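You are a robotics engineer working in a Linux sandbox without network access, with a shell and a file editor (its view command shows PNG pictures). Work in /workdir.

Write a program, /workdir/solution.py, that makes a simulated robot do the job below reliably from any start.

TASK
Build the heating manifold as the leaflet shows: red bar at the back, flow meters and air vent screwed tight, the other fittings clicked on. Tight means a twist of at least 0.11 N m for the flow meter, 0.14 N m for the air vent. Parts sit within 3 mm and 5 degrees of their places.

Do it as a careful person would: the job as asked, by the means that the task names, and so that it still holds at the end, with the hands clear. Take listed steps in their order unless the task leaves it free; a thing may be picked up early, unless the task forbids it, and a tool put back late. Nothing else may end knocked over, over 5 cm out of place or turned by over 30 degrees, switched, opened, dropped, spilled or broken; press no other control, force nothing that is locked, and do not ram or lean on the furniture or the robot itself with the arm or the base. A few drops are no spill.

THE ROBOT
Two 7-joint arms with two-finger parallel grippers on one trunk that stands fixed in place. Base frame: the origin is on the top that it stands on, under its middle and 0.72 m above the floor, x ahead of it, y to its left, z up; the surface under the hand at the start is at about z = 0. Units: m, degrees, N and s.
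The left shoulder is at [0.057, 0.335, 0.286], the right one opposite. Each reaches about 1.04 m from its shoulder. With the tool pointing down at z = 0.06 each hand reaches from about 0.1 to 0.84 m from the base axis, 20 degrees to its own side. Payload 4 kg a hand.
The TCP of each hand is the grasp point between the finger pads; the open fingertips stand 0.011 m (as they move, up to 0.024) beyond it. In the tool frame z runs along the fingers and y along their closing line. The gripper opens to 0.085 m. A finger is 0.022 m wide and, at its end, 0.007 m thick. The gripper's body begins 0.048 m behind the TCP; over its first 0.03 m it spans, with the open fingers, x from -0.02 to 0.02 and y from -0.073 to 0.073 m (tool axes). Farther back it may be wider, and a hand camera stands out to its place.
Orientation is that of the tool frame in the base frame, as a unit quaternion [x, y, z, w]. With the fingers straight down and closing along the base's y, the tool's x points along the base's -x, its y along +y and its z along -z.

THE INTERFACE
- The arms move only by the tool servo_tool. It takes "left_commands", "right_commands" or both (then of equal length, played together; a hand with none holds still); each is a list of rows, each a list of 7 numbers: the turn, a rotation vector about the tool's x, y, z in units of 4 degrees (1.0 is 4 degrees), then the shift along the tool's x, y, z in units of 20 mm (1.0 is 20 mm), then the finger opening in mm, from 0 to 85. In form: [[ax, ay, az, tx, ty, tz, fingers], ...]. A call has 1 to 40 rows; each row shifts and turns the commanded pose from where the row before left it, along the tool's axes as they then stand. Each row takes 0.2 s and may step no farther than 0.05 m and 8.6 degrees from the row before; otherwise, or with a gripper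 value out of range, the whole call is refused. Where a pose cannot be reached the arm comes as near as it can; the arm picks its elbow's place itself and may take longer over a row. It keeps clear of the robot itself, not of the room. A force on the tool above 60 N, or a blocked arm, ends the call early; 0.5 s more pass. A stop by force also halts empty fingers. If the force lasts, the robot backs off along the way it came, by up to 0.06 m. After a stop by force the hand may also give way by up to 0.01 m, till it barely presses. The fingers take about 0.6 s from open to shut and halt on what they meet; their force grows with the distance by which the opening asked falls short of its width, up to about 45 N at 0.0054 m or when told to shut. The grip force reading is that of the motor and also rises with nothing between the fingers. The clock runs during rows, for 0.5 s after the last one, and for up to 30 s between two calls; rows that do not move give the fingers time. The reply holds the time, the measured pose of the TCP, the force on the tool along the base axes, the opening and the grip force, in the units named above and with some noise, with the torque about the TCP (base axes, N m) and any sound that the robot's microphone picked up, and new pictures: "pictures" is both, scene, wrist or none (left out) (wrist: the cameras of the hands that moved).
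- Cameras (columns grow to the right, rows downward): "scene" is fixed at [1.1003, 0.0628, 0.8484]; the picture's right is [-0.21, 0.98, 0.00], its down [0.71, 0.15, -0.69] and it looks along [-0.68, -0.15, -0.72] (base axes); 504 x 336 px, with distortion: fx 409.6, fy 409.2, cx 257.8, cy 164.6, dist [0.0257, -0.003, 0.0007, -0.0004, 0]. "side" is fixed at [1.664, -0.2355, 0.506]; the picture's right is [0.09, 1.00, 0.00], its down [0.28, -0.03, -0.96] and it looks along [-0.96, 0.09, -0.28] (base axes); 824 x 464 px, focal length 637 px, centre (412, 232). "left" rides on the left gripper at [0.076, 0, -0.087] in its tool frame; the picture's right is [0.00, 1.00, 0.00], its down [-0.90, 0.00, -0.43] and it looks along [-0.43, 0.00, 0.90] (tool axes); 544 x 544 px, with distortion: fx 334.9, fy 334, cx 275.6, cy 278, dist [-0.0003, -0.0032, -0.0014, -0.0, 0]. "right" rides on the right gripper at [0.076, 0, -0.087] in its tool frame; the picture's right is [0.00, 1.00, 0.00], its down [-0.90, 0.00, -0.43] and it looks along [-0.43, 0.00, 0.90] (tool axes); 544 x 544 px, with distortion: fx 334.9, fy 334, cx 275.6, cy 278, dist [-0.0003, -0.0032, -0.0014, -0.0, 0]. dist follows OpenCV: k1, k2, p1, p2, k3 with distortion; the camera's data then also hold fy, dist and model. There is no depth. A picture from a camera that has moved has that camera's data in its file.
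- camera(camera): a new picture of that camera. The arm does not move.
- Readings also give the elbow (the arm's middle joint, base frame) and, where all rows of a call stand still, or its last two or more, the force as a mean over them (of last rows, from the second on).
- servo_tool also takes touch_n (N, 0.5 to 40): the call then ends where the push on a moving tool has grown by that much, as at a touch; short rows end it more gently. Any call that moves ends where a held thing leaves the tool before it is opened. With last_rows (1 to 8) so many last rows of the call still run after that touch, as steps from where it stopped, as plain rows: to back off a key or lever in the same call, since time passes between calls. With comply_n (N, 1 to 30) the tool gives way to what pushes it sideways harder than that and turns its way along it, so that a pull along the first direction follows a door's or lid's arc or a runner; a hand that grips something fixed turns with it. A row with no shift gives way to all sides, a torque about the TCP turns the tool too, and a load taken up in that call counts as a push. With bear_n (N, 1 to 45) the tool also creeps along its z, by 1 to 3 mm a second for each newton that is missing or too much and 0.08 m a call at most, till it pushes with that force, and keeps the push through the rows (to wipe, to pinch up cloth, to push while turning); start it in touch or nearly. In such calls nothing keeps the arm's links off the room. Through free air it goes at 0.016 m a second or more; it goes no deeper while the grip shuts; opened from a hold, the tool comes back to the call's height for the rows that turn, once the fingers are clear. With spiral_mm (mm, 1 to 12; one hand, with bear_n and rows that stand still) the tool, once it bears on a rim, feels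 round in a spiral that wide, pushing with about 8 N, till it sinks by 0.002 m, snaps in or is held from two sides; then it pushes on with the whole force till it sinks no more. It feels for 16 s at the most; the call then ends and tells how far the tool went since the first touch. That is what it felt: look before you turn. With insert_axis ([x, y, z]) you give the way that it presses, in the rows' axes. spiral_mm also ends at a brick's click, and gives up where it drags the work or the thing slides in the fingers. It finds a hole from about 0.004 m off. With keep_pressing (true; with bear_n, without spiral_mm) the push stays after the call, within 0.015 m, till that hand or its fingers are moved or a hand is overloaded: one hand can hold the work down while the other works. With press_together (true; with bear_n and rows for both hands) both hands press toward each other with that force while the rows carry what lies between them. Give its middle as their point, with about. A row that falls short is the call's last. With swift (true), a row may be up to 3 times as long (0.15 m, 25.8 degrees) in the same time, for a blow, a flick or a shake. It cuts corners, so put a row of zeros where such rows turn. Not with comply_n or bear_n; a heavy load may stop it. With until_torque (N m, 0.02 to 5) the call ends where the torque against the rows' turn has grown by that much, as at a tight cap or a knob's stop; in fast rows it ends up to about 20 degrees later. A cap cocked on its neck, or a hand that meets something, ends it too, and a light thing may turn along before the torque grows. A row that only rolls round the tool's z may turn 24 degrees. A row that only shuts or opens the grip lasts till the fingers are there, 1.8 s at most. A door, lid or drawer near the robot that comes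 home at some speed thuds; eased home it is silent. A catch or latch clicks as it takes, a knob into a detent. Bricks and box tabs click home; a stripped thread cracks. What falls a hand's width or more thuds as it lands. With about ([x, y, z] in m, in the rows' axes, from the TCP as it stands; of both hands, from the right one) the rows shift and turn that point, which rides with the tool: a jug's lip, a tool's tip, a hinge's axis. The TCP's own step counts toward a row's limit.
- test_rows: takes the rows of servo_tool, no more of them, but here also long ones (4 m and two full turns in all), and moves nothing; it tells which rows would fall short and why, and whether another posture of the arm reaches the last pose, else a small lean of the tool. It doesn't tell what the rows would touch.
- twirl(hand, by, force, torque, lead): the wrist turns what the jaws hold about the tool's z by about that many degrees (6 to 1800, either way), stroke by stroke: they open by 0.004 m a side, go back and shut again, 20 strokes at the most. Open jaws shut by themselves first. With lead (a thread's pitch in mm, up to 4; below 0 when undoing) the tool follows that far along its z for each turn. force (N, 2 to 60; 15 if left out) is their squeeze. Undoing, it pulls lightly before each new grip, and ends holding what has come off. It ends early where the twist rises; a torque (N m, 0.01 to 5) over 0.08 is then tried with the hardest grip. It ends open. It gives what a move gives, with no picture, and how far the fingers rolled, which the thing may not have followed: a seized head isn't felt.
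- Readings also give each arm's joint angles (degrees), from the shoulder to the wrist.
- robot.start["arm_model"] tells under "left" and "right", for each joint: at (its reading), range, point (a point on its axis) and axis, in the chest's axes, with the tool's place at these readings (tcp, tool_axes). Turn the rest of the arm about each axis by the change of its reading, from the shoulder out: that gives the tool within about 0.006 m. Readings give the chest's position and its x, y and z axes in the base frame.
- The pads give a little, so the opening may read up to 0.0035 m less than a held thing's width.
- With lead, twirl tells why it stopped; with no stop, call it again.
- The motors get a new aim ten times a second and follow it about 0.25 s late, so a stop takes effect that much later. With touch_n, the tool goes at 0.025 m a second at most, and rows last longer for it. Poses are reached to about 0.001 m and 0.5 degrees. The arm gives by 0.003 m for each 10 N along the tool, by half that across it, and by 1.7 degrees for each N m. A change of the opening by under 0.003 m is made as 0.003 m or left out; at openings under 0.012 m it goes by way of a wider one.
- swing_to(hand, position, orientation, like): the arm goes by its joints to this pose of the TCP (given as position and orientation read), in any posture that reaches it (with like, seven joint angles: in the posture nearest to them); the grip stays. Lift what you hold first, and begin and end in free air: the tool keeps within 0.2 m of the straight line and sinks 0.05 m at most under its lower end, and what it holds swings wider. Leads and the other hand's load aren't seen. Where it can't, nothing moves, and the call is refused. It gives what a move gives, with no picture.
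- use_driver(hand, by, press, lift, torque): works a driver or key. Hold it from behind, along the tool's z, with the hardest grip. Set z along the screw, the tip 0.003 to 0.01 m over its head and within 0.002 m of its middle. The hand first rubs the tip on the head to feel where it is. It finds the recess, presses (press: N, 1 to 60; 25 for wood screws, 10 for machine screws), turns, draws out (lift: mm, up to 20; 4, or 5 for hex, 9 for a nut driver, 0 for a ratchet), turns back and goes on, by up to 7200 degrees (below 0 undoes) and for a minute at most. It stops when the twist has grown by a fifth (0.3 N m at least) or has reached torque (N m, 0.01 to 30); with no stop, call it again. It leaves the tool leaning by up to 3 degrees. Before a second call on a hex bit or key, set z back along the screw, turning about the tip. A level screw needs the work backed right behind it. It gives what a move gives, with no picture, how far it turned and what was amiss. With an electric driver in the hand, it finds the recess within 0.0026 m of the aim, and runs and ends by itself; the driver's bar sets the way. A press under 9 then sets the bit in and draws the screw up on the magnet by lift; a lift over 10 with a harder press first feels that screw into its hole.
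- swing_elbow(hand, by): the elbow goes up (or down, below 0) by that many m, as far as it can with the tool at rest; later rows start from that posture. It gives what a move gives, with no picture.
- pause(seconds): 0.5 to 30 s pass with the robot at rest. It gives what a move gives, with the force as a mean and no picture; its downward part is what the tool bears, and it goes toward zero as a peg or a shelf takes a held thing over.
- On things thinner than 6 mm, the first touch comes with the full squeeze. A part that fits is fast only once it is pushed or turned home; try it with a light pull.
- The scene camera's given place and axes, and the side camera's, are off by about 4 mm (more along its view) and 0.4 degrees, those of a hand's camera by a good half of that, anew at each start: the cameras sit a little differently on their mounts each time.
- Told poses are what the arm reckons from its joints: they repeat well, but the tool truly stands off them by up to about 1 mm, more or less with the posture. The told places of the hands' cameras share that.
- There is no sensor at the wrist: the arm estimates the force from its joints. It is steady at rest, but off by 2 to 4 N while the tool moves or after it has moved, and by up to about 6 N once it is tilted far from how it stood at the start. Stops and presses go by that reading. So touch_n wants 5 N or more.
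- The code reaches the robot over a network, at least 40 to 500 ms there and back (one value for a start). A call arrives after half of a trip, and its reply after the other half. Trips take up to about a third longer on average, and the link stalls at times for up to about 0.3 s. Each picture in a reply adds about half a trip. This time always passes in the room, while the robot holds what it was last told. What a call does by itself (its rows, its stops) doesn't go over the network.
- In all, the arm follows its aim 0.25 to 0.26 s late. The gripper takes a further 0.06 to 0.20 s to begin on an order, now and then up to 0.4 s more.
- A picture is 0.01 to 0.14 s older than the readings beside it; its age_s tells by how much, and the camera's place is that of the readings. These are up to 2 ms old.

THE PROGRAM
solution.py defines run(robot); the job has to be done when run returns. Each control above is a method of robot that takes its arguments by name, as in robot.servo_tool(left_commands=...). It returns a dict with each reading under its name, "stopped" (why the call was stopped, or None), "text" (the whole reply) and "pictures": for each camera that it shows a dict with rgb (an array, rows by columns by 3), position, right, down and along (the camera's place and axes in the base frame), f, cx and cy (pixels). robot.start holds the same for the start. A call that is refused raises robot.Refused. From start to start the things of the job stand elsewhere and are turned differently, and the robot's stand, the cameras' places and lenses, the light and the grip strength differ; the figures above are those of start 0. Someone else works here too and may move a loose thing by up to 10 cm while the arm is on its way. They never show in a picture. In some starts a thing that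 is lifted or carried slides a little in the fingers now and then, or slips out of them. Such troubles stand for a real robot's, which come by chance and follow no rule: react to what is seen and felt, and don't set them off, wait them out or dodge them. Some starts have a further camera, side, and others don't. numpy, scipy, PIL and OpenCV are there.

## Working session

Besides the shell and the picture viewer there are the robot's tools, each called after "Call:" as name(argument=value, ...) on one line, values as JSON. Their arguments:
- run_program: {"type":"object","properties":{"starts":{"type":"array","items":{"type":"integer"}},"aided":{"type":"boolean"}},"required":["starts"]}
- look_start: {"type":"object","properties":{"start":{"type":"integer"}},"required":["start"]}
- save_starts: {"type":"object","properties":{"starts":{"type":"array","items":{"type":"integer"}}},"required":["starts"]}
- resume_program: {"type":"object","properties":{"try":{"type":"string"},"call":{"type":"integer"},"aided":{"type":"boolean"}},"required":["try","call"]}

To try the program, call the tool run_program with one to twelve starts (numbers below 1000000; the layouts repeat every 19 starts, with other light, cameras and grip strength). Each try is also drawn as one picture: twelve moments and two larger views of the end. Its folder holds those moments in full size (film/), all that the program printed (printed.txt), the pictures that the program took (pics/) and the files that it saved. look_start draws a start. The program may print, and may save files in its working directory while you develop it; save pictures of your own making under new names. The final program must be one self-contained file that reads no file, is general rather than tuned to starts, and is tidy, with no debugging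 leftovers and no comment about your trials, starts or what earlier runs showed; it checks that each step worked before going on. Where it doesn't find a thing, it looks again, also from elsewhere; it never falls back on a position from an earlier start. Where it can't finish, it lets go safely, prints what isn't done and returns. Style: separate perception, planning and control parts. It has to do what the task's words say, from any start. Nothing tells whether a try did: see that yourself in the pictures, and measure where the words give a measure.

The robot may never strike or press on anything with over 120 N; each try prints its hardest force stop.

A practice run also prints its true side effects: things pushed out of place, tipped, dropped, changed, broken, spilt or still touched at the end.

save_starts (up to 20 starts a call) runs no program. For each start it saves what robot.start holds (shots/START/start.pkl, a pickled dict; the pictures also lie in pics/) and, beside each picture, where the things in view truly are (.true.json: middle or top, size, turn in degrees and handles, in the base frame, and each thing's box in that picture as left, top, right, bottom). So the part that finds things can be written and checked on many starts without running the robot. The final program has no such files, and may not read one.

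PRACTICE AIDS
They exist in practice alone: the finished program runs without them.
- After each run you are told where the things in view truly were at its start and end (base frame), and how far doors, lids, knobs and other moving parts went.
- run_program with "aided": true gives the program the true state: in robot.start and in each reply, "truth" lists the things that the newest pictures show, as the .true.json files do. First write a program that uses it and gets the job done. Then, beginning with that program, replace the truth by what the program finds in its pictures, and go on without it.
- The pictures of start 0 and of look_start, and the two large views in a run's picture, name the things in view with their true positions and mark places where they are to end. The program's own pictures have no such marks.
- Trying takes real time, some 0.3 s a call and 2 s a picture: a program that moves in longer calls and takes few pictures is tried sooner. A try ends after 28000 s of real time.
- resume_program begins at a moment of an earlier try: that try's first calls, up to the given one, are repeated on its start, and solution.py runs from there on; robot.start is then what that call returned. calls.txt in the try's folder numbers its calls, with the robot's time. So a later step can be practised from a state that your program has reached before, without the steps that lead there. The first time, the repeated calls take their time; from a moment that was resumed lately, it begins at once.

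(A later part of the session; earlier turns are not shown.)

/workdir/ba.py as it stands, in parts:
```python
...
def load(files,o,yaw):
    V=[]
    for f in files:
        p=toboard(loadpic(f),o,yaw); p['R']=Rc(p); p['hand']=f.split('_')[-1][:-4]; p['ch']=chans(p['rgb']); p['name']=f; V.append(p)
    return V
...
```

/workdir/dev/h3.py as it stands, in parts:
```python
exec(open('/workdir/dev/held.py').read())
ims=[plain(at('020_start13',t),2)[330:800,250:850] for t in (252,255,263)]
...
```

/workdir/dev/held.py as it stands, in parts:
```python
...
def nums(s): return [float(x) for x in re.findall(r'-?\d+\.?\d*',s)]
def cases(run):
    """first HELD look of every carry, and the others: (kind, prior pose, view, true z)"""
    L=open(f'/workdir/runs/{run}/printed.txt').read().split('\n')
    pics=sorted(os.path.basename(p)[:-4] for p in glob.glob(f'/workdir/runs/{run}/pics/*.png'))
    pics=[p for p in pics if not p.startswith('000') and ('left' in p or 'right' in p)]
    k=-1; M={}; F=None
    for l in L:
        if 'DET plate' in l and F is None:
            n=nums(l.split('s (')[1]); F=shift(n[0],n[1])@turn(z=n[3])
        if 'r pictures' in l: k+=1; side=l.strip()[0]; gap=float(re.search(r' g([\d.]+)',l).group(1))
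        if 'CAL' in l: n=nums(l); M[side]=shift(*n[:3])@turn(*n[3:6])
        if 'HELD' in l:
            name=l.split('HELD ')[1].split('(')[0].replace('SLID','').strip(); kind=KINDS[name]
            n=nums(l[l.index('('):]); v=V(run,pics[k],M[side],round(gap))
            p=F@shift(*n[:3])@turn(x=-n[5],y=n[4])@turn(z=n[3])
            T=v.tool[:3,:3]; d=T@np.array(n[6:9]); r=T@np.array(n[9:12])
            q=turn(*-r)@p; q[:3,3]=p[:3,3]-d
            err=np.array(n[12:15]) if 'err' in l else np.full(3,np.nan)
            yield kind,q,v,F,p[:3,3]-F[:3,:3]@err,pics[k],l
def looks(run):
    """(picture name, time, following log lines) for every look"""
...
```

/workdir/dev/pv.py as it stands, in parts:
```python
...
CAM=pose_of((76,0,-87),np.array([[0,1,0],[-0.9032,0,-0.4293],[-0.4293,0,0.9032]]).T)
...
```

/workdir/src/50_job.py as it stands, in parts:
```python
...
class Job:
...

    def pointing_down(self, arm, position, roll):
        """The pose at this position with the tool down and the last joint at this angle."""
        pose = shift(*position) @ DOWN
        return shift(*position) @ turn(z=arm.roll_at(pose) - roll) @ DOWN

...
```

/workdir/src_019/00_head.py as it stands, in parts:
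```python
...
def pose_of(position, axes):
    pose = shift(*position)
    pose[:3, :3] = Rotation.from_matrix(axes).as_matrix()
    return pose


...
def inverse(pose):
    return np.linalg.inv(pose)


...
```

```bash
cd /workdir; cat > dev/h4.py <<'E'
exec(open('/workdir/dev/held.py').read())
for run in sorted(os.path.basename(d) for d in glob.glob('runs/020_*')):
    o,M,F=looks(run)
    L=[l for l in open(f'runs/{run}/printed.txt') if 'r pictures' in l]
    for side in 'lr':
        A=[];B=[]
        for (p,t,s,g),l in zip(o,L):
            if s!=side: continue
            n=nums(l[l.index('('):]); j=json.load(open(f'runs/{run}/pics/{p}.json'))
            T=inverse(F)@pose_of(1000*np.array(j['position']),np.array([j['right'],j['down'],j['along']]).T)@inverse(CAM)
            A.append(np.c_[T[:3,:3][:,:2],np.eye(3)]); B.append(T[:3,3]-n[:3])
        A=np.concatenate(A);B=np.concatenate(B); x=np.linalg.lstsq(A,B,rcond=None)[0]
        r=(B-A@x).reshape(-1,3)
        print(run,side,'tool',x[:2],'base',F[:3,:3]@x[2:],'res',r.std(0),abs(r).max(0))
E
python dev/h4.py; python - <<'E'
import pickle,numpy as np
for s in range(6):
    d=pickle.load(open(f'/workdir/shots/{s}/start.pkl','rb'))
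    print(d['left_position'],d['left_orientation'],d['pictures']['left']['position'])
E
```

```text
020_start1 l tool [-0.36 -0.04] base [ 0.22  0.65 -1.21] res [0.18 0.23 0.16] [0.28 0.53 0.32]
020_start1 r tool [-0.41 -0.03] base [-1.13 -0.75  0.12] res [0.14 0.15 0.15] [0.52 0.46 0.43]
020_start10 l tool [-0.46  0.02] base [-0.15  0.22 -0.95] res [0.15 0.19 0.13] [0.28 0.3  0.22]
020_start10 r tool [-0.39 -0.06] base [-0.51 -1.12  0.13] res [0.15 0.19 0.16] [0.37 0.54 0.43]
020_start12 l tool [-0.45  0.02] base [-0.17  0.33 -0.88] res [0.11 0.11 0.24] [0.21 0.16 0.46]
020_start12 r tool [-0.41 -0.03] base [-0.56 -1.02  0.11] res [0.15 0.19 0.14] [0.43 0.47 0.44]
020_start13 l tool [-0.49 -0.06] base [-0.23  0.24 -0.93] res [0.09 0.16 0.13] [0.23 0.33 0.23]
020_start13 r tool [-0.39 -0.07] base [ 0.28 -1.06  0.13] res [0.19 0.2  0.18] [0.51 0.42 0.55]
020_start14 l tool [-0.41  0.03] base [ 0.35 -0.11 -0.96] res [0.17 0.18 0.14] [0.4  0.57 0.32]
020_start14 r tool [-0.41 -0.  ] base [-0.69  0.77  0.17] res [0.18 0.15 0.15] [0.4  0.35 0.34]
020_start3 l tool [-0.35  0.05] base [ 0.43 -0.23 -1.09] res [0.08 0.12 0.12] [0.15 0.23 0.19]
020_start3 r tool [-0.4  -0.03] base [-0.48  1.19  0.13] res [0.17 0.16 0.16] [0.58 0.48 0.51]
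020_start30 l tool [-0.4  -0.07] base [-0.5   0.39 -1.18] res [0.12 0.12 0.09] [0.22 0.18 0.18]
020_start30 r tool [-0.38 -0.04] base [ 0.2  -1.59  0.09] res [0.17 0.18 0.14] [0.5  0.65 0.3 ]
020_start5 l tool [-0.32  0.1 ] base [ 0.02 -0.33 -0.86] res [0.15 0.11 0.11] [0.29 0.18 0.19]
020_start5 r tool [-0.4  -0.03] base [0.52 0.93 0.11] res [0.17 0.21 0.14] [0.45 0.5  0.4 ]
020_start6 l tool [-0.38 -0.05] base [ 0.12  0.43 -1.24] res [0.17 0.18 0.15] [0.4  0.41 0.46]
020_start6 r tool [-0.4   0.01] base [-1.02 -1.05  0.1 ] res [0.16 0.14 0.18] [0.46 0.32 0.46]
020_start7 l tool [-0.49  0.04] base [-0.5  -0.12 -0.95] res [0.14 0.17 0.15] [0.25 0.35 0.31]
020_start7 r tool [-0.39  0.1 ] base [ 1.18 -0.26  0.1 ] res [0.16 0.16 0.16] [0.52 0.42 0.36]
020_start8 l tool [-0.41  0.19] base [ 0.35 -0.16 -0.91] res [0.21 0.17 0.12] [0.53 0.38 0.29]
020_start8 r tool [-0.41  0.03] base [-0.27  1.07  0.13] res [0.14 0.18 0.15] [0.3  0.31 0.42]
020_start9 l tool [-0.44  0.06] base [ 0.19  0.57 -1.22] res [0.15 0.12 0.12] [0.29 0.26 0.25]
020_start9 r tool [-0.4   0.02] base [-1.07 -0.98  0.13] res [0.15 0.17 0.16] [0.38 0.48 0.42]
[0.4163, 0.1955, 0.3518] [0.0, 1.0, 0.0, 0.0] [0.3409 0.1958 0.4375]
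[0.4885, 0.2381, 0.3185] [0.0, 1.0, -0.001, 0.0] [0.4131 0.2388 0.4041]
[0.3962, 0.233, 0.3154] [0.0, 1.0, 0.0, 0.0] [0.3209 0.2334 0.4011]
[0.3395, 0.1619, 0.3646] [0.0, 1.0, 0.0, 0.0] [0.2644 0.1617 0.4503]
[0.4297, 0.4336, 0.2646] [0.002, 1.0, 0.0, 0.0] [0.3538 0.4338 0.3507]
[0.3978, 0.2304, 0.336] [0.0, 1.0, 0.0, 0.0] [0.3221 0.2302 0.422 ]
```

```bash
cd /workdir; f() { awk -v a=$2 -v b=$3 '{ if (match($0,/ t[0-9]+/)) t=substr($0,RSTART+2,RLENGTH-2)+0; if (t>=a && t<=b) print }' runs/$1/printed.txt | sed 's/q\[[^]]*\]//; s/the commanded pose is now the measured one//' | cut -c1-${4:-190}; }; declare -f f > dev/f.sh; f 020_start9 1108 1142 260; echo; f 020_start3 230 330 | grep -vE "DET bar clamp [0-9.]+s$" | head -30;  echo; f 020_start12 1300 1400 | grep -E "^==|MISHAP|DET.*\(|stopped|LOC" | head; f 020_start12 230 300 | grep -E "^==|MISHAP|DET.*\(|stopped|LOC" | head;  f 020_start7 1375 1395 | grep -E "LOC|pict"
```

```text
    r t1108 1r pictures (-17.2,-47.9,131.4|-0.3|-0.1,-0.0) F[-0.6  0.6 -1.2] g39.9  
  HELD valve actuator  (-17.0,-46.4,90.1|-0.4|0.0,-0.1) d[-0.  -0.2 -0. ] rot[ 0. -0. -0.] err[-0.4  1.6 -0.4] tilt 0 s 0.70 0.70
    r t1126 2r bear_n,spiral_mm,insert_axis (-20.6,-45.9,122.8|-0.9|-0.6,0.8) F[ 4.7 -5.7  6.7] g39.9  the right tool went since the first touch: [0.0011, -0.0031, 0.0001]
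    r t1127 6r  (-20.6,-46.2,122.7|-1.0|-0.5,0.7) F[ 3.8 -3.7 11.9] g39.9  
    r t1129 6r  (-20.7,-46.4,122.6|-1.0|-0.5,0.7) F[ 4.1 -2.  17.7] g39.9  
    r t1131 6r  (-20.9,-46.4,122.4|-0.9|-0.6,1.0) F[ 5.2 -0.9 25.1] g39.9  
    r t1132 6r  (-20.1,-46.4,121.1|-0.9|-0.7,0.7) F[ 6.1 -0.2 29.6] g39.9  heard: snap
    r t1134 5r  (-20.0,-46.4,121.1|-0.9|-0.6,0.8) F[ 4.7 -5.6 11.7] g39.9  
    r t1135 3r  (-20.1,-45.7,121.2|-0.9|-0.6,0.8) F[ 5.  -6.2  6.2] g39.9  
    r t1137 1r  (-19.9,-45.9,121.0|-0.9|-0.6,0.6) F[ 1.3 -0.6 -0.1] g51.7  
    r t1139 7r  (-20.4,-43.0,160.6|-1.0|0.3,-0.5) F[ 1.8  0.6 -0.1] g51.7  
    r t1140 3r  (-16.2,-46.2,163.6|-0.2|0.0,-0.1) F[0.5 0.4 0.3] g51.7  
    r t1140 1r pictures (-16.4,-46.1,163.5|-0.3|0.0,-0.1) F[0.6 0.3 0.4] g51.7  
  LOC valve actuator (-19.7,-45.1,80.1|-0.3|-0.0,0.0) d[-3.2  1.2  0.1] s0.88 err[-1.   0.8 -0.4] tilt 0
!! MISHAP the valve actuator does not sit in its place t1140
valve actuator at x = -25 mm on the return bar: the valve actuator does not sit in its place
    r t1142 1r  (-16.4,-46.2,163.5|-0.3|0.0,-0.1) F[0.6 0.3 0.3] g63.6  

    r t230 3r  (-36.0,-208.8,69.1|179.9|0.3,-0.1) F[-0.2  2.2  0.1] g47.5  
    r t232 1r  (-36.2,-208.5,69.3|179.9|0.3,-0.1) F[0.4 3.3 0.5] g32.0  
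    r t233 1r pictures (-36.1,-208.6,69.3|179.9|0.3,-0.1) F[0.  4.  0.5] g32.0  
  GRIP return bar (-11.8,-208.8,36.0|-0.2|0.0,0.0) d[-0.9  0.5  0. ] s0.42 err[ 1.  -0.5  0. ] tilt 0
    r t235 16r  (-36.4,-209.4,144.9|179.9|0.3,-0.0) F[ 0.1  0.8 -1.3] g0.0  stopped in row 6 (right hand): the held thing left the tool; 
!! MISHAP the right arm was stopped: stopped in row 6 (right hand): the held thing left the tool;  t235
return bar at x = 0 mm on the plate: the right arm was stopped: stopped in row 6 (right hand): the held thing left the tool; 
    r t236 1r  (-36.5,-209.4,144.9|179.9|0.2,-0.2) F[-0.5  1.3 -1.3] g11.9  
    r t238 6r  (-36.1,-208.9,175.1|179.9|0.1,-0.1) F[0.3 0.8 0.5] g11.9  
    r t240 1r  (-36.2,-208.8,174.7|179.9|0.2,-0.2) F[0.1 0.8 0.4] g85.3  
    r t242 7r  (-12.0,-210.3,219.9|179.9|0.1,0.0) F[-0.3  2.6 -0.9] g85.3  
    r t243 1r pictures (-12.1,-210.3,219.6|179.9|0.1,0.0) F[-0.4  2.7 -1. ] g85.3  
  DET return bar 0.5s (-11.8,-208.7,36.0|-0.4|-0.0,0.0) (-11.9,-208.7,36.0|179.6|0.0,0.0)
  PLAN right part(-11.8,-208.7,36.0|-0.4|-0.0,0.0) tool(-36.8,-208.5,69.3|179.6|-0.0,0.0) place yaw 0 cost 8
    r t247 13r  (-125.6,-51.6,165.2|179.9|0.1,0.0) F[-1.1  1.2  0.2] g85.3  
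    r t248 1r pictures (-125.6,-51.6,165.0|179.9|0.1,0.0) F[-0.8  1.1  0.3] g85.3  
    r t251 12r  (34.8,-50.5,161.9|179.9|0.1,0.0) F[-0.9  0.5 -1.9] g85.3  
    r t252 1r pictures (34.8,-50.5,161.8|179.9|0.1,0.0) F[-0.9  0.5 -1.7] g85.3  
  LOC plate (-10.1,-9.2,18.1|-0.1|-0.0,-0.0) d[0.2 0.  0.1] s0.80
    r t254 1r  (34.6,-50.6,161.7|179.9|-0.1,0.2) F[-1.   1.3 -1.9] g48.2  
    r t257 12r  (-36.4,-208.0,116.8|179.9|-0.3,0.0) F[0.6 3.  0.1] g48.2  
    r t258 1r pictures (-36.3,-207.9,117.1|179.9|-0.3,0.0) F[0.6 2.8 0.2] g48.2  
  LOC return bar (-12.1,-208.6,36.1|-0.4|-0.0,0.0) d[-0.3  0.   0.1] s0.56 err[ 0.7 -0.1  0.1] tilt 0
    r t262 13r touch_n (-37.3,-209.4,69.2|179.4|0.2,0.2) F[ 0.4  0.8 -1. ] g48.2  
    r t263 1r pictures (-37.2,-209.6,69.7|179.4|0.2,0.2) F[ 0.4  0.8 -0.8] g48.2  
  LOC return bar (-11.8,-208.7,36.6|-0.6|-0.0,0.0) d[ 0.3 -0.1  0.6] s0.47 err[ 1.  -0.1  0.6] tilt 0
    r t264 4r  (-37.1,-208.0,69.7|179.4|0.2,0.2) F[ 0.4  0.7 -1.4] g48.2  
    r t266 1r  (-37.0,-207.9,69.5|179.5|0.2,0.2) F[ 0.5  0.8 -0.8] g32.0  
    r t267 1r pictures (-37.0,-207.9,69.5|179.5|0.2,0.2) F[ 0.4  1.7 -0.5] g32.0  
  GRIP return bar (-12.4,-208.3,36.0|-0.5|-0.0,0.0) d[-0.6  0.4  0. ] s0.42 err[ 1.1 -0.5 -0. ] tilt 0

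  LOC valve actuator (-271.4,37.3,17.7|0.0|-0.0,-0.0) d[ 0.5  0.  -0.3] s0.78 err[-0.5  1.  -0.8] tilt 0
    r t1309 30r  (-270.8,37.6,137.5|0.0|0.2,-0.2) F[ 2.  -0.3 -1.5] g0.0  stopped in row 7 (right hand): the held thing left the tool; 
!! MISHAP the right arm was stopped: stopped in row 7 (right hand): the held thing left the tool;  t1309
valve actuator at x = 75 mm on the return bar: the right arm was stopped: stopped in row 7 (right hand): the held thing left the tool; 
  DET valve actuator 0.1s (-271.0,38.4,18.0|0.0|0.0,-0.0)
  LOC valve actuator (-271.1,38.5,18.0|0.0|0.0,-0.0) d[-0.1  0.1 -0. ] s0.89 err[-1.   1.5 -0.5] tilt 0
  LOC valve actuator (-271.0,37.9,17.8|0.0|0.0,-0.0) d[ 0.1 -0.6 -0.2] s0.80 err[-0.8  1.  -0.7] tilt 0
  LOC return bar (-3.1,-48.4,46.1|0.0|-0.0,-0.0) d[-0.3 -0.2  0.1] s0.51 err[0.1 1.  0.1] tilt 0
    r t1353 14r touch_n (72.0,-49.6,123.6|0.0|-0.0,0.4) F[ 1.6 -0.5  0.8] g40.0  stopped in row 13 (right hand): TOUCH; 
  LOC valve actuator (72.1,-48.5,80.0|0.0|-0.0,-0.0) d[ 0.2 -0.1  0. ] s0.87 err[ 0.1  1.  -0.5] tilt 0
  LOC return bar (-3.9,-204.8,36.3|0.2|-0.0,0.0) d[0.2 0.1 0.3] s0.43 err[0.1 0.8 0.3] tilt 0
    r t239 16r  (-28.5,-204.8,143.7|179.9|-0.0,0.1) F[ 0.1  0.1 -0.5] g0.0  stopped in row 6 (right hand): the held thing left the tool; 
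!! MISHAP the right arm was stopped: stopped in row 6 (right hand): the held thing left the tool;  t239
return bar at x = 0 mm on the plate: the right arm was stopped: stopped in row 6 (right hand): the held thing left the tool; 
  DET return bar 0.5s (-2.7,-208.8,36.0|0.5|0.0,-0.0) (-2.7,-208.9,36.0|179.7|0.0,-0.0)
  LOC plate (-3.0,-4.8,18.0|-0.1|-0.0,-0.0) d[0.2 0.1 0. ] s0.80
  LOC return bar (-3.8,-209.2,36.7|0.3|0.0,-0.0) d[-1.1 -0.4  0.7] s0.30 err[-1.2 -3.6 -2.3] tilt 11
  LOC return bar (-4.1,-209.1,36.3|0.1|0.0,-0.0) d[-0.3  0.   0.3] s0.27 err[-1.5 -3.5 -2.7] tilt 11
    r t285 15r touch_n (-29.4,-48.2,77.7|-179.6|0.3,-0.5) F[ 0.8 -1.1 -3.4] g32.0  stopped in row 15 (right hand): TOUCH; 
  LOC return bar (-2.8,-47.2,46.2|0.0|-0.0,-0.0) d[ 0.3 -0.4  0.2] s0.59 err[0.5 0.8 0.2] tilt 0
    r t1376 1r pictures (-286.6,-201.9,47.9|-0.1|12.1,0.1) F[-1.3 -1.3 -0.5] g16.0  
    r t1382 1r pictures (-149.1,35.1,150.4|-0.1|11.7,-0.2) F[-0.6 -1.9 -2.1] g16.0  
  LOC flow bar (-2.2,33.9,46.0|-0.3|0.0,-0.0) d[ 0.3 -0.4  0. ] s0.24 err[-0.5 -0.8  0. ] tilt 0
    r t1386 1r pictures (-149.1,35.5,180.8|-0.1|12.0,0.2) F[ 1.   0.4 -1.5] g16.0  
  LOC flow bar (-2.2,33.8,46.0|-0.3|0.0,-0.0) d[ 0.3 -0.5  0. ] s0.19 err[-0.4 -1.   0. ] tilt 0
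    r t1390 1r pictures (-149.9,36.0,210.4|-0.1|12.1,0.2) F[-0.5 -0.5 -2.9] g16.0  
  LOC flow bar (-2.1,33.9,46.0|-0.3|0.0,-0.0) d[ 0.4 -0.4 -0. ] s0.26 err[-0.3 -0.9 -0. ] tilt 0
    r t1395 1r pictures (-149.2,36.1,240.3|-0.1|12.4,-0.2) F[-2.3 -1.4 -1.6] g16.0  
  LOC flow bar (-2.3,33.8,46.0|-0.3|0.0,-0.0) d[ 0.2 -0.5  0. ] s0.35 err[-0.5 -0.9  0. ] tilt 0
```

```bash
cd /workdir && wc -l src/*.py dev/*.py && cat build.sh && cat src/00_head.py src/10_solids.py src/15_kit.py
```

```text
   73 src/00_head.py
   62 src/10_solids.py
  130 src/15_kit.py
  153 src/20_perception.py
  113 src/25_detect.py
  154 src/30_planning.py
  140 src/40_control.py
  362 src/50_job.py
   30 dev/cad.py
   12 dev/d1.py
    9 dev/d2.py
   13 dev/d3.py
   14 dev/d4.py
   94 dev/debug.py
   14 dev/e1.py
   27 dev/e2.py
   22 dev/e3.py
   27 dev/e4.py
    5 dev/e5.py
   23 dev/e6.py
   11 dev/e7.py
   19 dev/e8.py
   90 dev/fitcad.py
    6 dev/h1.py
   10 dev/h2.py
    6 dev/h3.py
   14 dev/h4.py
   39 dev/held.py
  165 dev/lib.py
   22 dev/pv.py
   10 dev/resume.py
   11 dev/snaps.py
 1880 total
cd /workdir; cat src/*.py > solution.py; [ "$1" = final ] || cat dev/debug.py >> solution.py; python -c "import solution" && wc -l solution.py
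"""Builds the underfloor heating manifold from its kit with two arms.

Lengths are in mm and angles in degrees. A pose is a 4 x 4 matrix, in the base frame unless
its name says otherwise. The file has five parts: the kit's dimensions, perception, planning,
control, and the job that ties them together.
"""
from dataclasses import dataclass
from functools import lru_cache
from itertools import product

import cv2
import numpy as np
from scipy.ndimage import maximum_filter1d
from scipy.optimize import linear_sum_assignment
from scipy.spatial import ConvexHull
from scipy.spatial.transform import Rotation


def shift(x=0.0, y=0.0, z=0.0):
    pose = np.eye(4)
    pose[:3, 3] = x, y, z
    return pose


def turn(x=0.0, y=0.0, z=0.0):
    pose = np.eye(4)
    pose[:3, :3] = cv2.Rodrigues(np.radians([x, y, z]).astype(float))[0]
    return pose


def at_height(pose, z):
    return shift(z=z - pose[2, 3]) @ pose


def pose_of(position, axes):
    pose = shift(*position)
    pose[:3, :3] = Rotation.from_matrix(axes).as_matrix()
    return pose


def apply(pose, points):
    return np.asarray(points, float) @ pose[:3, :3].T + pose[:3, 3]


def inverse(pose):
    return np.linalg.inv(pose)


def unit(vectors):
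    return vectors / (np.linalg.norm(vectors, axis=-1, keepdims=True) + 1e-12)


def wrap(angle):
    return (angle + 180) % 360 - 180


def bearing(vector):
    return np.degrees(np.arctan2(vector[1], vector[0]))


def angle_between(a, b):
    return np.degrees(np.arccos(np.clip(unit(a) @ unit(b), -1, 1)))


def distance(a, b):
    return np.linalg.norm(a[:3, 3] - b[:3, 3])


def rotation_between(a, b):
    """The turn that takes pose a to pose b, as a rotation vector in a's axes."""
    return Rotation.from_matrix(a[:3, :3].T @ b[:3, :3]).as_rotvec(degrees=True)


# ======================================================================================
# The kit: every part is a few convex solids, with its origin under the middle of its foot
# ======================================================================================

# What sets a colour apart from a grey background, as weights on red, green and blue.
TONES = {"red": (1, -1, 0), "blue": (-1, 0, 1), "brass": (0, 1, -1), "white": (0.5, 0.5, 0.5),
         "black": (-0.5, -0.5, -0.5), "silver": (0.25, 0.25, 0.25), "slate": (-0.25, -0.25, -0.25), "grey": (0, 0, 0)}


class Solid:
    """A convex body of one colour, with points along its edges to compare with pictures."""

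    def __init__(self, colour, corners, traced=True):
        self.tone = np.array(TONES[colour], float)
        self.corners = np.array(corners, float)
        hull = ConvexHull(self.corners)
        self.planes = np.unique(hull.equations.round(4), axis=0)
        self.centre = self.corners.mean(0)
        self.radius = np.linalg.norm(self.corners - self.centre, axis=1).max()
        self.edges = self._edge_points(hull) if traced else np.zeros((0, 5, 3))

    def _edge_points(self, hull, spacing=2.0):
        """Rows of: point, direction of its edge, the normals of its two faces, tone."""
        rows = []
        for face, corner in product(range(len(hull.simplices)), range(3)):
            other = hull.neighbors[face, corner]
            one, two = hull.equations[[face, other], :3]
            if face < other and one @ two < 0.9999:
                a, b = self.corners[np.delete(hull.simplices[face], corner)]
                count = int(np.clip(np.linalg.norm(b - a) / spacing, 1, 60))
                rows += [(a + (b - a) * (i + 0.5) / count, unit(b - a), one, two, self.tone)
                         for i in range(count)]
        return np.array(rows)


def lathe(colour, *profile, x=0.0, y=0.0, traced=True):
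    """A round solid about an upright axis; the profile lists (radius, height)."""
    angles = np.arange(28) * 2 * np.pi / 28
    return Solid(colour, [(x + r * np.cos(a), y + r * np.sin(a), z) for r, z in profile for a in angles], traced)


def disc(colour, radius, z, x=0.0, y=0.0):
    return lathe(colour, (radius, z - 0.05), (radius, z + 0.05), x=x, y=y)


def box(colour, xs, ys, zs, traced=True):
    return Solid(colour, list(product(xs, ys, zs)), traced)


def around(middle, half):
    return middle - half, middle + half


class Shape:
    def __init__(self, *solids):
        self.solids = solids
        self.edges = np.concatenate([solid.edges for solid in solids])
        self.corners = np.concatenate([solid.corners for solid in solids])
        self.centre = (self.corners.min(0) + self.corners.max(0)) / 2
        self.height = self.corners[:, 2].max()


@dataclass(eq=False)
class Kind:
    name: str
    shape: Shape
    marks: list                # one or two patches to spot it by: (colour, radius, place)
    period: int = 0            # it looks the same after this turn about z; 0 if it is round
    raised: float = 0.0        # the height of its origin over the board, as it comes in the kit
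    hold: tuple = (0, 0, 0)    # the middle of where the pads hold it
    tip_height: float = 0.0    # how low the fingertips go on it
    width: float = 0.0         # its width between the pads
    fastening: str = "rest"    # rest, click or screw
    entry: float = 0.0         # how far it sinks from the rim of its seat till it is home
    travel: float = 0.0        # how much of that takes pushing or turning
    torque: float = 0.0        # N m to tighten it with


def plate_shape():
    solids = [box("slate", (-181, 155), (-70, 70), (0, 6.3), traced=False)]
    solids += [box(colour, (-179.5, -123.5), around(y, 10), (6.3, 6.4)) for colour, y in (("red", 42), ("blue", -42))]
    for x, y in product((-111, 111), (-42, 42)):
        solids.append(box("black", around(x, 9.6), around(y, 23.8), (6.3, 29.2)))
        solids += [box("black", around(x, 9.6), around(y + side, 3.4), (29.2, 42.7)) for side in (-20.4, 20.4)]
    return Shape(*solids)


def socket(x, outer, inner):
    return [lathe("brass", (outer, 26), (outer, 46.8), x=x), disc("black", inner, 46.85, x=x)]


def bar_kind(name, colour, fittings):
    shape = Shape(box("grey", (-165, 160), (-16, 16), (0, 32), traced=False),
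                  box("grey", (-226, -165), (-15, 15), (1, 31), traced=False),
                  box("grey", (-85, 85), (-10, 10), (-14, 0), traced=False),
                  lathe("grey", (8, 30), (8, 43.6), x=SPINDLE_X, traced=False),
                  box("brass", around(SPINDLE_X, 3.35), (-2, 2), (43.6, 53.6)),
                  *[box(colour, around(x, 2.5), (-18.4, 18.4), (-3.5, 35.5)) for x in (-125.2, 125.2)],
                  *socket(THERMOMETER_X, 8.65, 4.7), *fittings)
    return Kind(name, shape, [("brass", 14, (x, 0, 44)) for x in (-75, 75)], period=360, raised=18,
                hold=(-25, 0, 20), tip_height=10, width=32, entry=14)


def handle_kind(colour):
    wing = (18.5, 19.4), (12.6, 19.4), (8.2, 15.8), (8.2, 2), (18.7, 4.7)
    shape = Shape(lathe(colour, (9, 0), (9, 13.1), (6.1, 16.1)),
                  *[Solid(colour, [(side * x, y, z) for x, z in wing for y in (-3.6, 3.6)]) for side in (1, -1)])
    return Kind(f"{colour} valve handle", shape, [(colour, 10, (0, 0, 10))], period=180,
                hold=(0, 0, 8), tip_height=3.5, width=16, fastening="click", entry=10, travel=1.5)


BOARD_TOP = 18.0
BOARD_X, BOARD_Y = (-470, 390), (-245, 90)     # the kit's board, in the frame of the plate
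CIRCUITS_X, VENT_X, THERMOMETER_X, SPINDLE_X = (-75, -25, 25, 75), 145.2, -150.2, -191.5
THREAD_PITCH = 1.5

PLATE = Kind("plate", plate_shape(), [("red", 14, (-151.5, 42, 6)), ("blue", 14, (-151.5, -42, 6))], period=360)
FLOW_BAR = bar_kind("flow bar", "red", [s for x in (*CIRCUITS_X, VENT_X) for s in socket(x, 12.25, 8.2)])
RETURN_BAR = bar_kind("return bar", "blue",
                      [lathe("brass", (11.45, 26), (11.45, 43.4), (10.2, 46.2), x=x) for x in CIRCUITS_X]
                      + [lathe("brass", (11, 32), (11, 44), x=VENT_X, traced=False)])
CLAMP = Kind("bar clamp",
             Shape(Solid("black", [(side * x, y, z) for x, z in ((8.4, 18.2), (8.4, 25.1), (7.2, 26.3))
                                   for side, y in product((1, -1), (-23.7, 23.7))]),
                   *[box("black", (-8.4, 8.4), around(y, 3.4), (0, 18.2)) for y in (-20.3, 20.3)],
                   *[disc("white", 3.3, 26.35, y=y) for y in (-19, 19)]),
             [("white", 3.3, (0, y, 26.3)) for y in (-19, 19)], period=180,
             hold=(0, 0, 14), tip_height=5, width=48, fastening="click", entry=15, travel=1.5)
METER = Kind("flow meter",
             Shape(lathe("brass", (7.5, 0), (7.5, 12.5), traced=False),
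                   lathe("red", (13.6, 12.5), (13.6, 26), (11.3, 27.8)),
                   lathe("white", (7.6, 27.8), (7.6, 62), (5.9, 64.2))),
             [("red", 14, (0, 0, 20))], raised=2,
             hold=(0, 0, 48), tip_height=35, width=15, fastening="screw", entry=11.7, travel=4.6, torque=0.2)
VENT = Kind("air vent",
            Shape(lathe("brass", (7.5, 0), (7.5, 14), traced=False), lathe("brass", (14, 14), (14, 47.5)),
                  lathe("brass", (15.4, 47.5), (15.4, 51.8), (6, 54)), lathe("black", (4.4, 54), (4.4, 62))),
            [("brass", 16, (0, 0, 36))], raised=2,
            hold=(0, 0, 38), tip_height=27, width=30, fastening="screw", entry=11.7, travel=4.6, torque=0.25)
ACTUATOR = Kind("valve actuator",
                Shape(lathe("grey", (17, 0), (17, 7.8), traced=False),
                      lathe("white", (20.1, 7.8), (20.1, 44), (18.1, 48.1)), lathe("blue", (10, 48.1), (10, 51))),
                [("blue", 10, (0, 0, 51))], hold=(0, 0, 32), tip_height=19, width=40, fastening="click", entry=12, travel=1.5)
THERMOMETER = Kind("dial thermometer",
                   Shape(lathe("grey", (4, 0), (4, 12), traced=False),
                         lathe("grey", (19.5, 12), (19.5, 23.5), traced=False),
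                         disc("silver", 19.6, 23.6), disc("white", 18.05, 25.9)),
                   [("white", 19, (0, 0, 26))], raised=2,
                   hold=(0, 0, 19), tip_height=12, width=40, fastening="click", entry=11.5, travel=11.5)
RED_HANDLE, BLUE_HANDLE = handle_kind("red"), handle_kind("blue")


@dataclass(eq=False)
class Seat:
    kind: Kind
    host: Kind
    place: tuple               # where the part's origin ends, in the frame of its host

    def __str__(self):
        return f"{self.kind.name} at x = {self.place[0]:.0f} mm on the {self.host.name}"


# The leaflet's steps, in its order.
SEATS = [Seat(FLOW_BAR, PLATE, (0, 42, 28)), Seat(RETURN_BAR, PLATE, (0, -42, 28)),
         *[Seat(CLAMP, bar, (x, 0, 17)) for x in (111, -111) for bar in (FLOW_BAR, RETURN_BAR)],
         *[Seat(METER, FLOW_BAR, (x, 0, 35.2)) for x in CIRCUITS_X],
         Seat(VENT, FLOW_BAR, (VENT_X, 0, 35.2)),
         *[Seat(ACTUATOR, RETURN_BAR, (x, 0, 34)) for x in CIRCUITS_X],
         *[Seat(THERMOMETER, bar, (THERMOMETER_X, 0, 35.4)) for bar in (FLOW_BAR, RETURN_BAR)],
         Seat(RED_HANDLE, FLOW_BAR, (SPINDLE_X, 0, 44)), Seat(BLUE_HANDLE, RETURN_BAR, (SPINDLE_X, 0, 44))]


def fingertip_reach(gap):
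    """How far the fingertips stand beyond the TCP at this opening."""
    return np.sqrt(57.15 ** 2 - (gap / 2 - 5.4) ** 2) - 32.85


@lru_cache(maxsize=None)
def hand_shape(gap):
    """The gripper with its camera, in the tool frame."""
    half, tip = gap / 2, fingertip_reach(gap)
    finger = (half, tip), (half + 7.5, tip), (half + 14, tip - 28), (half + 14, tip - 40), (half, tip - 40)
    inner_link = (half + 1, tip - 39), (half + 14, tip - 39), (half + 14, tip - 50), (20, -78), (6, -78)
    outer_link = (half + 10, tip - 38), (half + 31, tip - 45), (half + 32, tip - 55), (69, -78), (20, -78)
    solids = [box("black", (-37, 37), (-40, 40), (-78, -64)), box("black", (-40, 40), (-68, 68), (-130, -78)),
              box("black", (55, 100), (-24, 24), (-125, -70))]
    for side in (1, -1):
        solids += [Solid("black", [(x, side * y, z) for x in (-across, across) for y, z in profile])
                   for profile, across in ((finger, 11.5), (inner_link, 20), (outer_link, 14))]
    return Shape(*solids)
```

```bash
cd /workdir && cat src/20_perception.py src/25_detect.py
```

```text
# ======================================================================================
# Perception: fit the outlines of the solids to the edges in the pictures
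# ======================================================================================

class View:
    """A picture freed of lens distortion, with the place of its camera."""

    def __init__(self, picture, mount=np.eye(4), blockers=()):
        self.focal = np.array([picture["f"], picture.get("fy", picture["f"])])
        self.centre = np.array([picture["cx"], picture["cy"]])
        matrix = np.vstack([np.c_[np.diag(self.focal), self.centre], [0, 0, 1]])
        lens = np.array(picture.get("dist", np.zeros(5)), float)
        self.rgb = cv2.undistort(np.asarray(picture["rgb"], np.float32), matrix, lens)
        self.size = np.array(self.rgb.shape[1::-1])
        self.log = cv2.GaussianBlur(np.log(np.maximum(self.rgb, 0) + 20), (0, 0), 1.2)
        self.slope = np.concatenate(np.gradient(self.log, axis=(1, 0)), axis=2)
        axes = np.array([picture["right"], picture["down"], picture["along"]]).T
        self.told = pose_of(1000 * np.array(picture["position"]), axes)
        self.pose = self.told @ mount
        self.blockers = list(blockers)

    def project(self, points):
        """The pixels of these points, and which of them lie within the picture."""
        local = apply(inverse(self.pose), points)
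        pixels = local[..., :2] / np.maximum(local[..., 2:], 1.0) * self.focal + self.centre
        return pixels, (local[..., 2] > 20) & ((pixels > 5) & (pixels < self.size - 6)).all(-1)

    @staticmethod
    def sample(image, pixels):
        return cv2.remap(image, pixels.astype(np.float32), None, cv2.INTER_LINEAR, borderMode=cv2.BORDER_REPLICATE)


def cast(eye, points, bodies):
    """For the rays from the eye through the points: how far before its point each first meets
    one of the bodies (pairs of shape and pose), and the tone that it meets there."""
    lengths = np.linalg.norm(points - eye, axis=1)
    first, tones = np.full(len(points), np.inf), np.zeros((len(points), 3))
    for shape, pose in bodies:
        start = apply(inverse(pose), eye)
        rays = (points - eye) / lengths[:, None] @ pose[:3, :3]
        for solid in shape.solids:
            to_centre = solid.centre - start
            near = np.flatnonzero(to_centre @ to_centre - (rays @ to_centre) ** 2 < solid.radius ** 2)
            if not len(near):
                continue
            rate = rays[near] @ solid.planes[:, :3].T + 1e-12
            crossing = -(solid.planes[:, :3] @ start + solid.planes[:, 3]) / rate
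            enter = np.where(rate < 0, crossing, -np.inf).max(1)
            leave = np.where(rate > 0, crossing, np.inf).min(1)
            hit = (0 < enter) & (enter < leave) & (enter < first[near])
            first[near[hit]], tones[near[hit]] = enter[hit], solid.tone
    return lengths - first, tones


def outline(shape, pose, view, others=()):
    """The visible colour boundaries of a shape: their points, their outward normals in the
    picture, and the change of colour from outside to inside."""
    eye = view.pose[:3, 3]
    points, along, one, two, tones = shape.edges.transpose(1, 0, 2)
    sight = apply(inverse(pose), eye) - points
    keep = ((one * sight).sum(1) * (two * sight).sum(1) < 0) & view.project(apply(pose, points))[1]
    outward = unit(np.cross(along[keep], sight[keep]))
    outward *= np.sign((outward * (one + two)[keep]).sum(1))[:, None]
    points, outward = apply(pose, points[keep]), outward @ pose[:3, :3].T
    hidden_by, behind = cast(eye, points + 0.4 * outward, [(shape, pose), *others, *view.blockers])
    contrast = tones[keep] - behind
    seen = (hidden_by < 1.5) & contrast.any(1)
    return points[seen], unit(outward[seen] @ view.pose[:3, :2]), unit(contrast[seen])


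def sweep(shape, pose, view, offsets, others=()):
    """Tries the shape at all these offsets; gives the best pose and its score (1 at most)."""
    points, normals, contrast = outline(shape, pose, view, others)
    if len(points) < 12:
        return pose, 0.0
    some = np.linspace(0, len(points) - 1, min(len(points), 120)).astype(int)
    pixels, inside = view.project(points[some] + offsets[:, None])
    column, row = np.moveaxis(np.where(inside[..., None], pixels + 0.5, 0).astype(int), -1, 0)
    wanted = -(normals[some, :, None] * contrast[some, None, :]).reshape(-1, 6)
    strength = np.einsum("onk,nk->on", view.slope[row, column], wanted)
    scores = (np.tanh(strength / 0.12) * inside).mean(1)
    return shift(*offsets[scores.argmax()]) @ pose, scores.max()


def grid(reach, step, first=(1, 0, 0), second=(0, 1, 0)):
    steps = np.arange(-reach, reach + 1e-6, step)
    return np.array(list(product(steps, steps))) @ np.array([first, second], float)


def measure_edges(view, points, normals, contrast, reach):
    """How many pixels along its normal the strongest fitting edge lies from each point of an
    outline (NaN where there is none), and how clear that edge is, from 0 to 1."""
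    steps = np.arange(-reach - 1, reach + 1.01, 0.25)
    colours = view.sample(view.rgb, view.project(points)[0][:, None] + steps[:, None] * normals[:, None])
    profile = np.einsum("nsk,nk->ns", colours, contrast) / (colours.mean((1, 2))[:, None] + 20)
    fall = cv2.GaussianBlur(-4 * np.gradient(profile, axis=1), (13, 1), 2.5)
    best = fall[:, 4:-4].argmax(1) + 4
    before, peak, after = (fall[np.arange(len(best)), best + k] for k in (-1, 0, 1))
    offsets = steps[best] + 0.125 * (before - after) / np.minimum(before - 2 * peak + after, -1e-9)
    return np.where((peak > 0.05) & (peak >= before) & (peak >= after), offsets, np.nan), np.tanh(peak / 0.12)


@dataclass
class Fit:
    pose: np.ndarray
    support: float      # the share of the visible outline that lies on clear edges in the pictures
    mount: np.ndarray   # the correction of the camera's place, where that was fitted too


def align(shape, pose, views, spread, others=(), axes=None, mount_spread=None, reaches=(4, 3, 2, 2)):
    """Moves the shape till its outlines lie on the edges in the views. The spread tells how far
    it is likely to be off, along and about the given axes (the base's if left out)."""
    frame = shift(*apply(pose, shape.centre))
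    if axes is not None:
        frame[:3, :3] = axes[:3, :3]
    prior = np.r_[spread, mount_spread or np.zeros(6)] + 1e-6
    state, start = np.zeros(12), inverse(frame) @ pose
    mount, support = np.eye(4), 0.0
    for reach in reaches:
        slopes, edges = [], []
        for view in views:
            points, normals, contrast = outline(shape, pose, view, others)
            if not len(points):
                continue
            eye, camera_axes = view.pose[:3, 3], view.pose[:3, :3]
            local = (points - eye) @ camera_axes
            across = normals * view.focal / local[:, 2:]
            pull = np.c_[across, -(across * local[:, :2]).sum(1) / local[:, 2]] @ camera_axes.T
            slopes.append(np.c_[pull @ frame[:3, :3],
                                np.radians(np.cross(points - frame[:3, 3], pull)) @ frame[:3, :3],
                                -pull @ camera_axes, -np.radians(np.cross(points - eye, pull)) @ camera_axes])
            edges.append(measure_edges(view, points, normals, contrast, reach))
        if not slopes:
            return Fit(pose, 0.0, mount)
        slopes, (offsets, clearness) = np.concatenate(slopes), np.concatenate(edges, axis=1)
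        found = np.isfinite(offsets)
        step = np.zeros(12)
        for tolerance in np.geomspace(reach, 0.6, 5):
            weighted = slopes[found].T / (1 + ((offsets - slopes @ step)[found] / tolerance) ** 2)
            step = np.linalg.solve(weighted @ slopes[found] + np.diag(prior ** -2),
                                   weighted @ offsets[found] - state / prior ** 2)
        pixels_per_mm = np.linalg.norm(slopes[:, :3], axis=1)
        close = np.abs(offsets - slopes @ step) < np.maximum(1.2, 0.6 * pixels_per_mm)
        support = clearness[close].sum() / (len(offsets) + 15)
        state += step
        pose = frame @ shift(*state[:3]) @ turn(*state[3:6]) @ start
        if mount_spread:
            mount = shift(*state[6:9]) @ turn(*state[9:])
            for view in views:
                view.pose = view.told @ mount
    return Fit(pose, support, mount)


SURE = 0.4      # the support from which a find is believed
LIKELY = 0.27   # the same for a part that is expected there


@dataclass
class Area:
    """A level rectangle, given in a frame."""
    frame: np.ndarray
    xs: tuple
    ys: tuple


def spots(view, area, colour, radius, height, count):
    """The places in the area that look most like a patch of this colour at this height."""
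    step = max(1.0, radius / 5)
    x, y = np.meshgrid(np.arange(*area.xs, step), np.arange(*area.ys, step))
    points = apply(area.frame, np.stack([x, y, np.zeros_like(x)], -1))
    points[..., 2] = height
    pixels, inside = view.project(points)
    tone = view.sample(view.log @ np.float32(TONES[colour]), pixels)
    inner, outer = (cv2.GaussianBlur(tone, (0, 0), share * radius / step) for share in (0.5, 1.3))
    strength = (inner - outer) * inside
    peaks = (strength == cv2.dilate(strength, np.ones((5, 5), np.uint8))) & (strength > 0.03)
    return points[peaks][np.argsort(-strength[peaks])[:count]]


def guesses(kind, view, area, level):
    """Poses of a part standing on this level that would explain the patches of colour in view."""
    found = [spots(view, area, colour, radius, level + place[2], 28) for colour, radius, place in kind.marks]
    places = np.array([place for _, _, place in kind.marks], float)
    if len(places) == 1:
        yaws = range(0, kind.period, 15) or [bearing(area.frame[:, 0])]
        return [shift(*spot) @ turn(z=yaw) @ shift(*-places[0]) for spot in found[0] for yaw in yaws]
    span = places[1] - places[0]
    return [shift(*(a + b) / 2) @ turn(z=bearing(b - a) - bearing(span)) @ shift(*-places.mean(0))
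            for a, b in product(*found) if abs(np.linalg.norm(b - a) / np.linalg.norm(span) - 1) < 0.12]


def distinct(kind, scored, least):
    """Of poses with their scores: the good ones, best first, without near repeats."""
    kept, middle = [], shift(*kind.shape.centre)
    for pose, score in sorted(scored, key=lambda item: -item[1]):
        if score >= least and all(distance(pose @ middle, other @ middle) > 14 for other, _ in kept):
            kept.append((pose, score))
    return kept


def standing_spread(kind, may_turn=True):
    return [5, 5, 0.3, 0, 0, 8 if kind.period and may_turn else 0]


def lies_free(pose, others):
    """Whether a part at this pose would be clear of the others, seen from above."""
    foot = apply(pose, [(0, 0, 3)])
    return cast(foot[0] + (0, 0, 500), foot, others)[0][0] < 0


def detect(kind, views, area, level, others=()):
    """The poses of all parts of a kind that stand on this level in the area, the surest first."""
    scored = []
    for view in views:
        swept = [sweep(kind.shape, pose, view, grid(7.5, 1.5), others) for pose in guesses(kind, view, area, level)]
        for pose, _ in distinct(kind, swept, 0.25):
            fit = align(kind.shape, pose, [view], standing_spread(kind), others, reaches=(5, 4, 3))
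            scored.append((fit.pose, fit.support))
    fits = [align(kind.shape, pose, views, standing_spread(kind), others, reaches=(3, 2, 2))
            for pose, _ in distinct(kind, scored, 0.25)]
    return [at_height(pose, level) for pose, _ in distinct(kind, [(fit.pose, fit.support) for fit in fits], SURE)
            if lies_free(pose, others)]


def locate(kind, pose, views, others=(), reach=12, may_turn=True):
    """The pose of a part that is expected near this one, or None if it is not there."""
    start, _ = sweep(kind.shape, pose, views[0], grid(reach, 1.0), others)
    fit = align(kind.shape, start, views, standing_spread(kind, may_turn), others)
    return at_height(fit.pose, pose[2, 3]) if fit.support >= LIKELY else None


def locate_gripped(kind, pose, view):
    """The pose of a standing part that the closing fingers have pushed a little."""
    fit = align(kind.shape, pose, [view], [1.5, 1.5, 0, 0, 0, 0.3 * bool(kind.period)], reaches=(6, 4, 3, 3))
    return fit.pose if fit.support >= LIKELY else pose


def locate_held(kind, pose, view, tool):
    """The pose of a part that was last seen in the fingers at this pose. One picture tells little
    of depth, so the plainest account wins: it has not moved, it has slid plumb, it has swung."""
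    axes = turn(z=bearing(tool[:, 1]) - 90)
    fit = align(kind.shape, pose, [view], [0, 0.3, 0, 0, 0, 0], axes=axes, reaches=(3, 3))
    start, _ = sweep(kind.shape, fit.pose, view, np.outer(np.arange(-14, 20, 0.5), (0, 0, 1)))
    slid = align(kind.shape, start, [view], [0, 0.3, 2, 0, 0, 0], axes=axes, reaches=(4, 3, 3))
    if slid.support > fit.support + 0.1:
        fit = slid
    if fit.support < SURE:
        hinge = pose_of(apply(pose, kind.hold), axes[:3, :3])
        swept = [sweep(kind.shape, hinge @ turn(y=swing) @ inverse(hinge) @ pose, view, grid(12, 1.0, axes[:3, 0], (0, 0, 1)))
                 for swing in (0, -6, 6, -12, 12, -20, 20)]
        swung = align(kind.shape, max(swept, key=lambda item: item[1])[0], [view], [4, 0.5, 4, 0, 6, 0], axes=axes)
        if swung.support > fit.support + 0.25:
            fit = swung
    return fit.pose if fit.support >= LIKELY else pose


def calibrate(kind, pose, views):
    """How a hand's camera really sits on its mount, from views of one thing at several turns
    and heights of the hand. Gives that correction, or None, and the pose of the thing."""
    spread, mount_spread = [10, 10, 0.05, 0, 0, 2], [3, 3, 3, 0.4, 0.4, 0.4]
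    seen = [sweep(kind.shape, pose, view, grid(24, 1.5))[0] for view in views]
    pose = shift(*np.mean([each[:3, 3] for each in seen], 0) - pose[:3, 3]) @ pose
    fit = align(kind.shape, pose, views, spread, mount_spread=mount_spread, reaches=(14, 10, 7, 5, 3, 2, 2))
    return (fit.mount if fit.support >= SURE else None), at_height(fit.pose, pose[2, 3])
```

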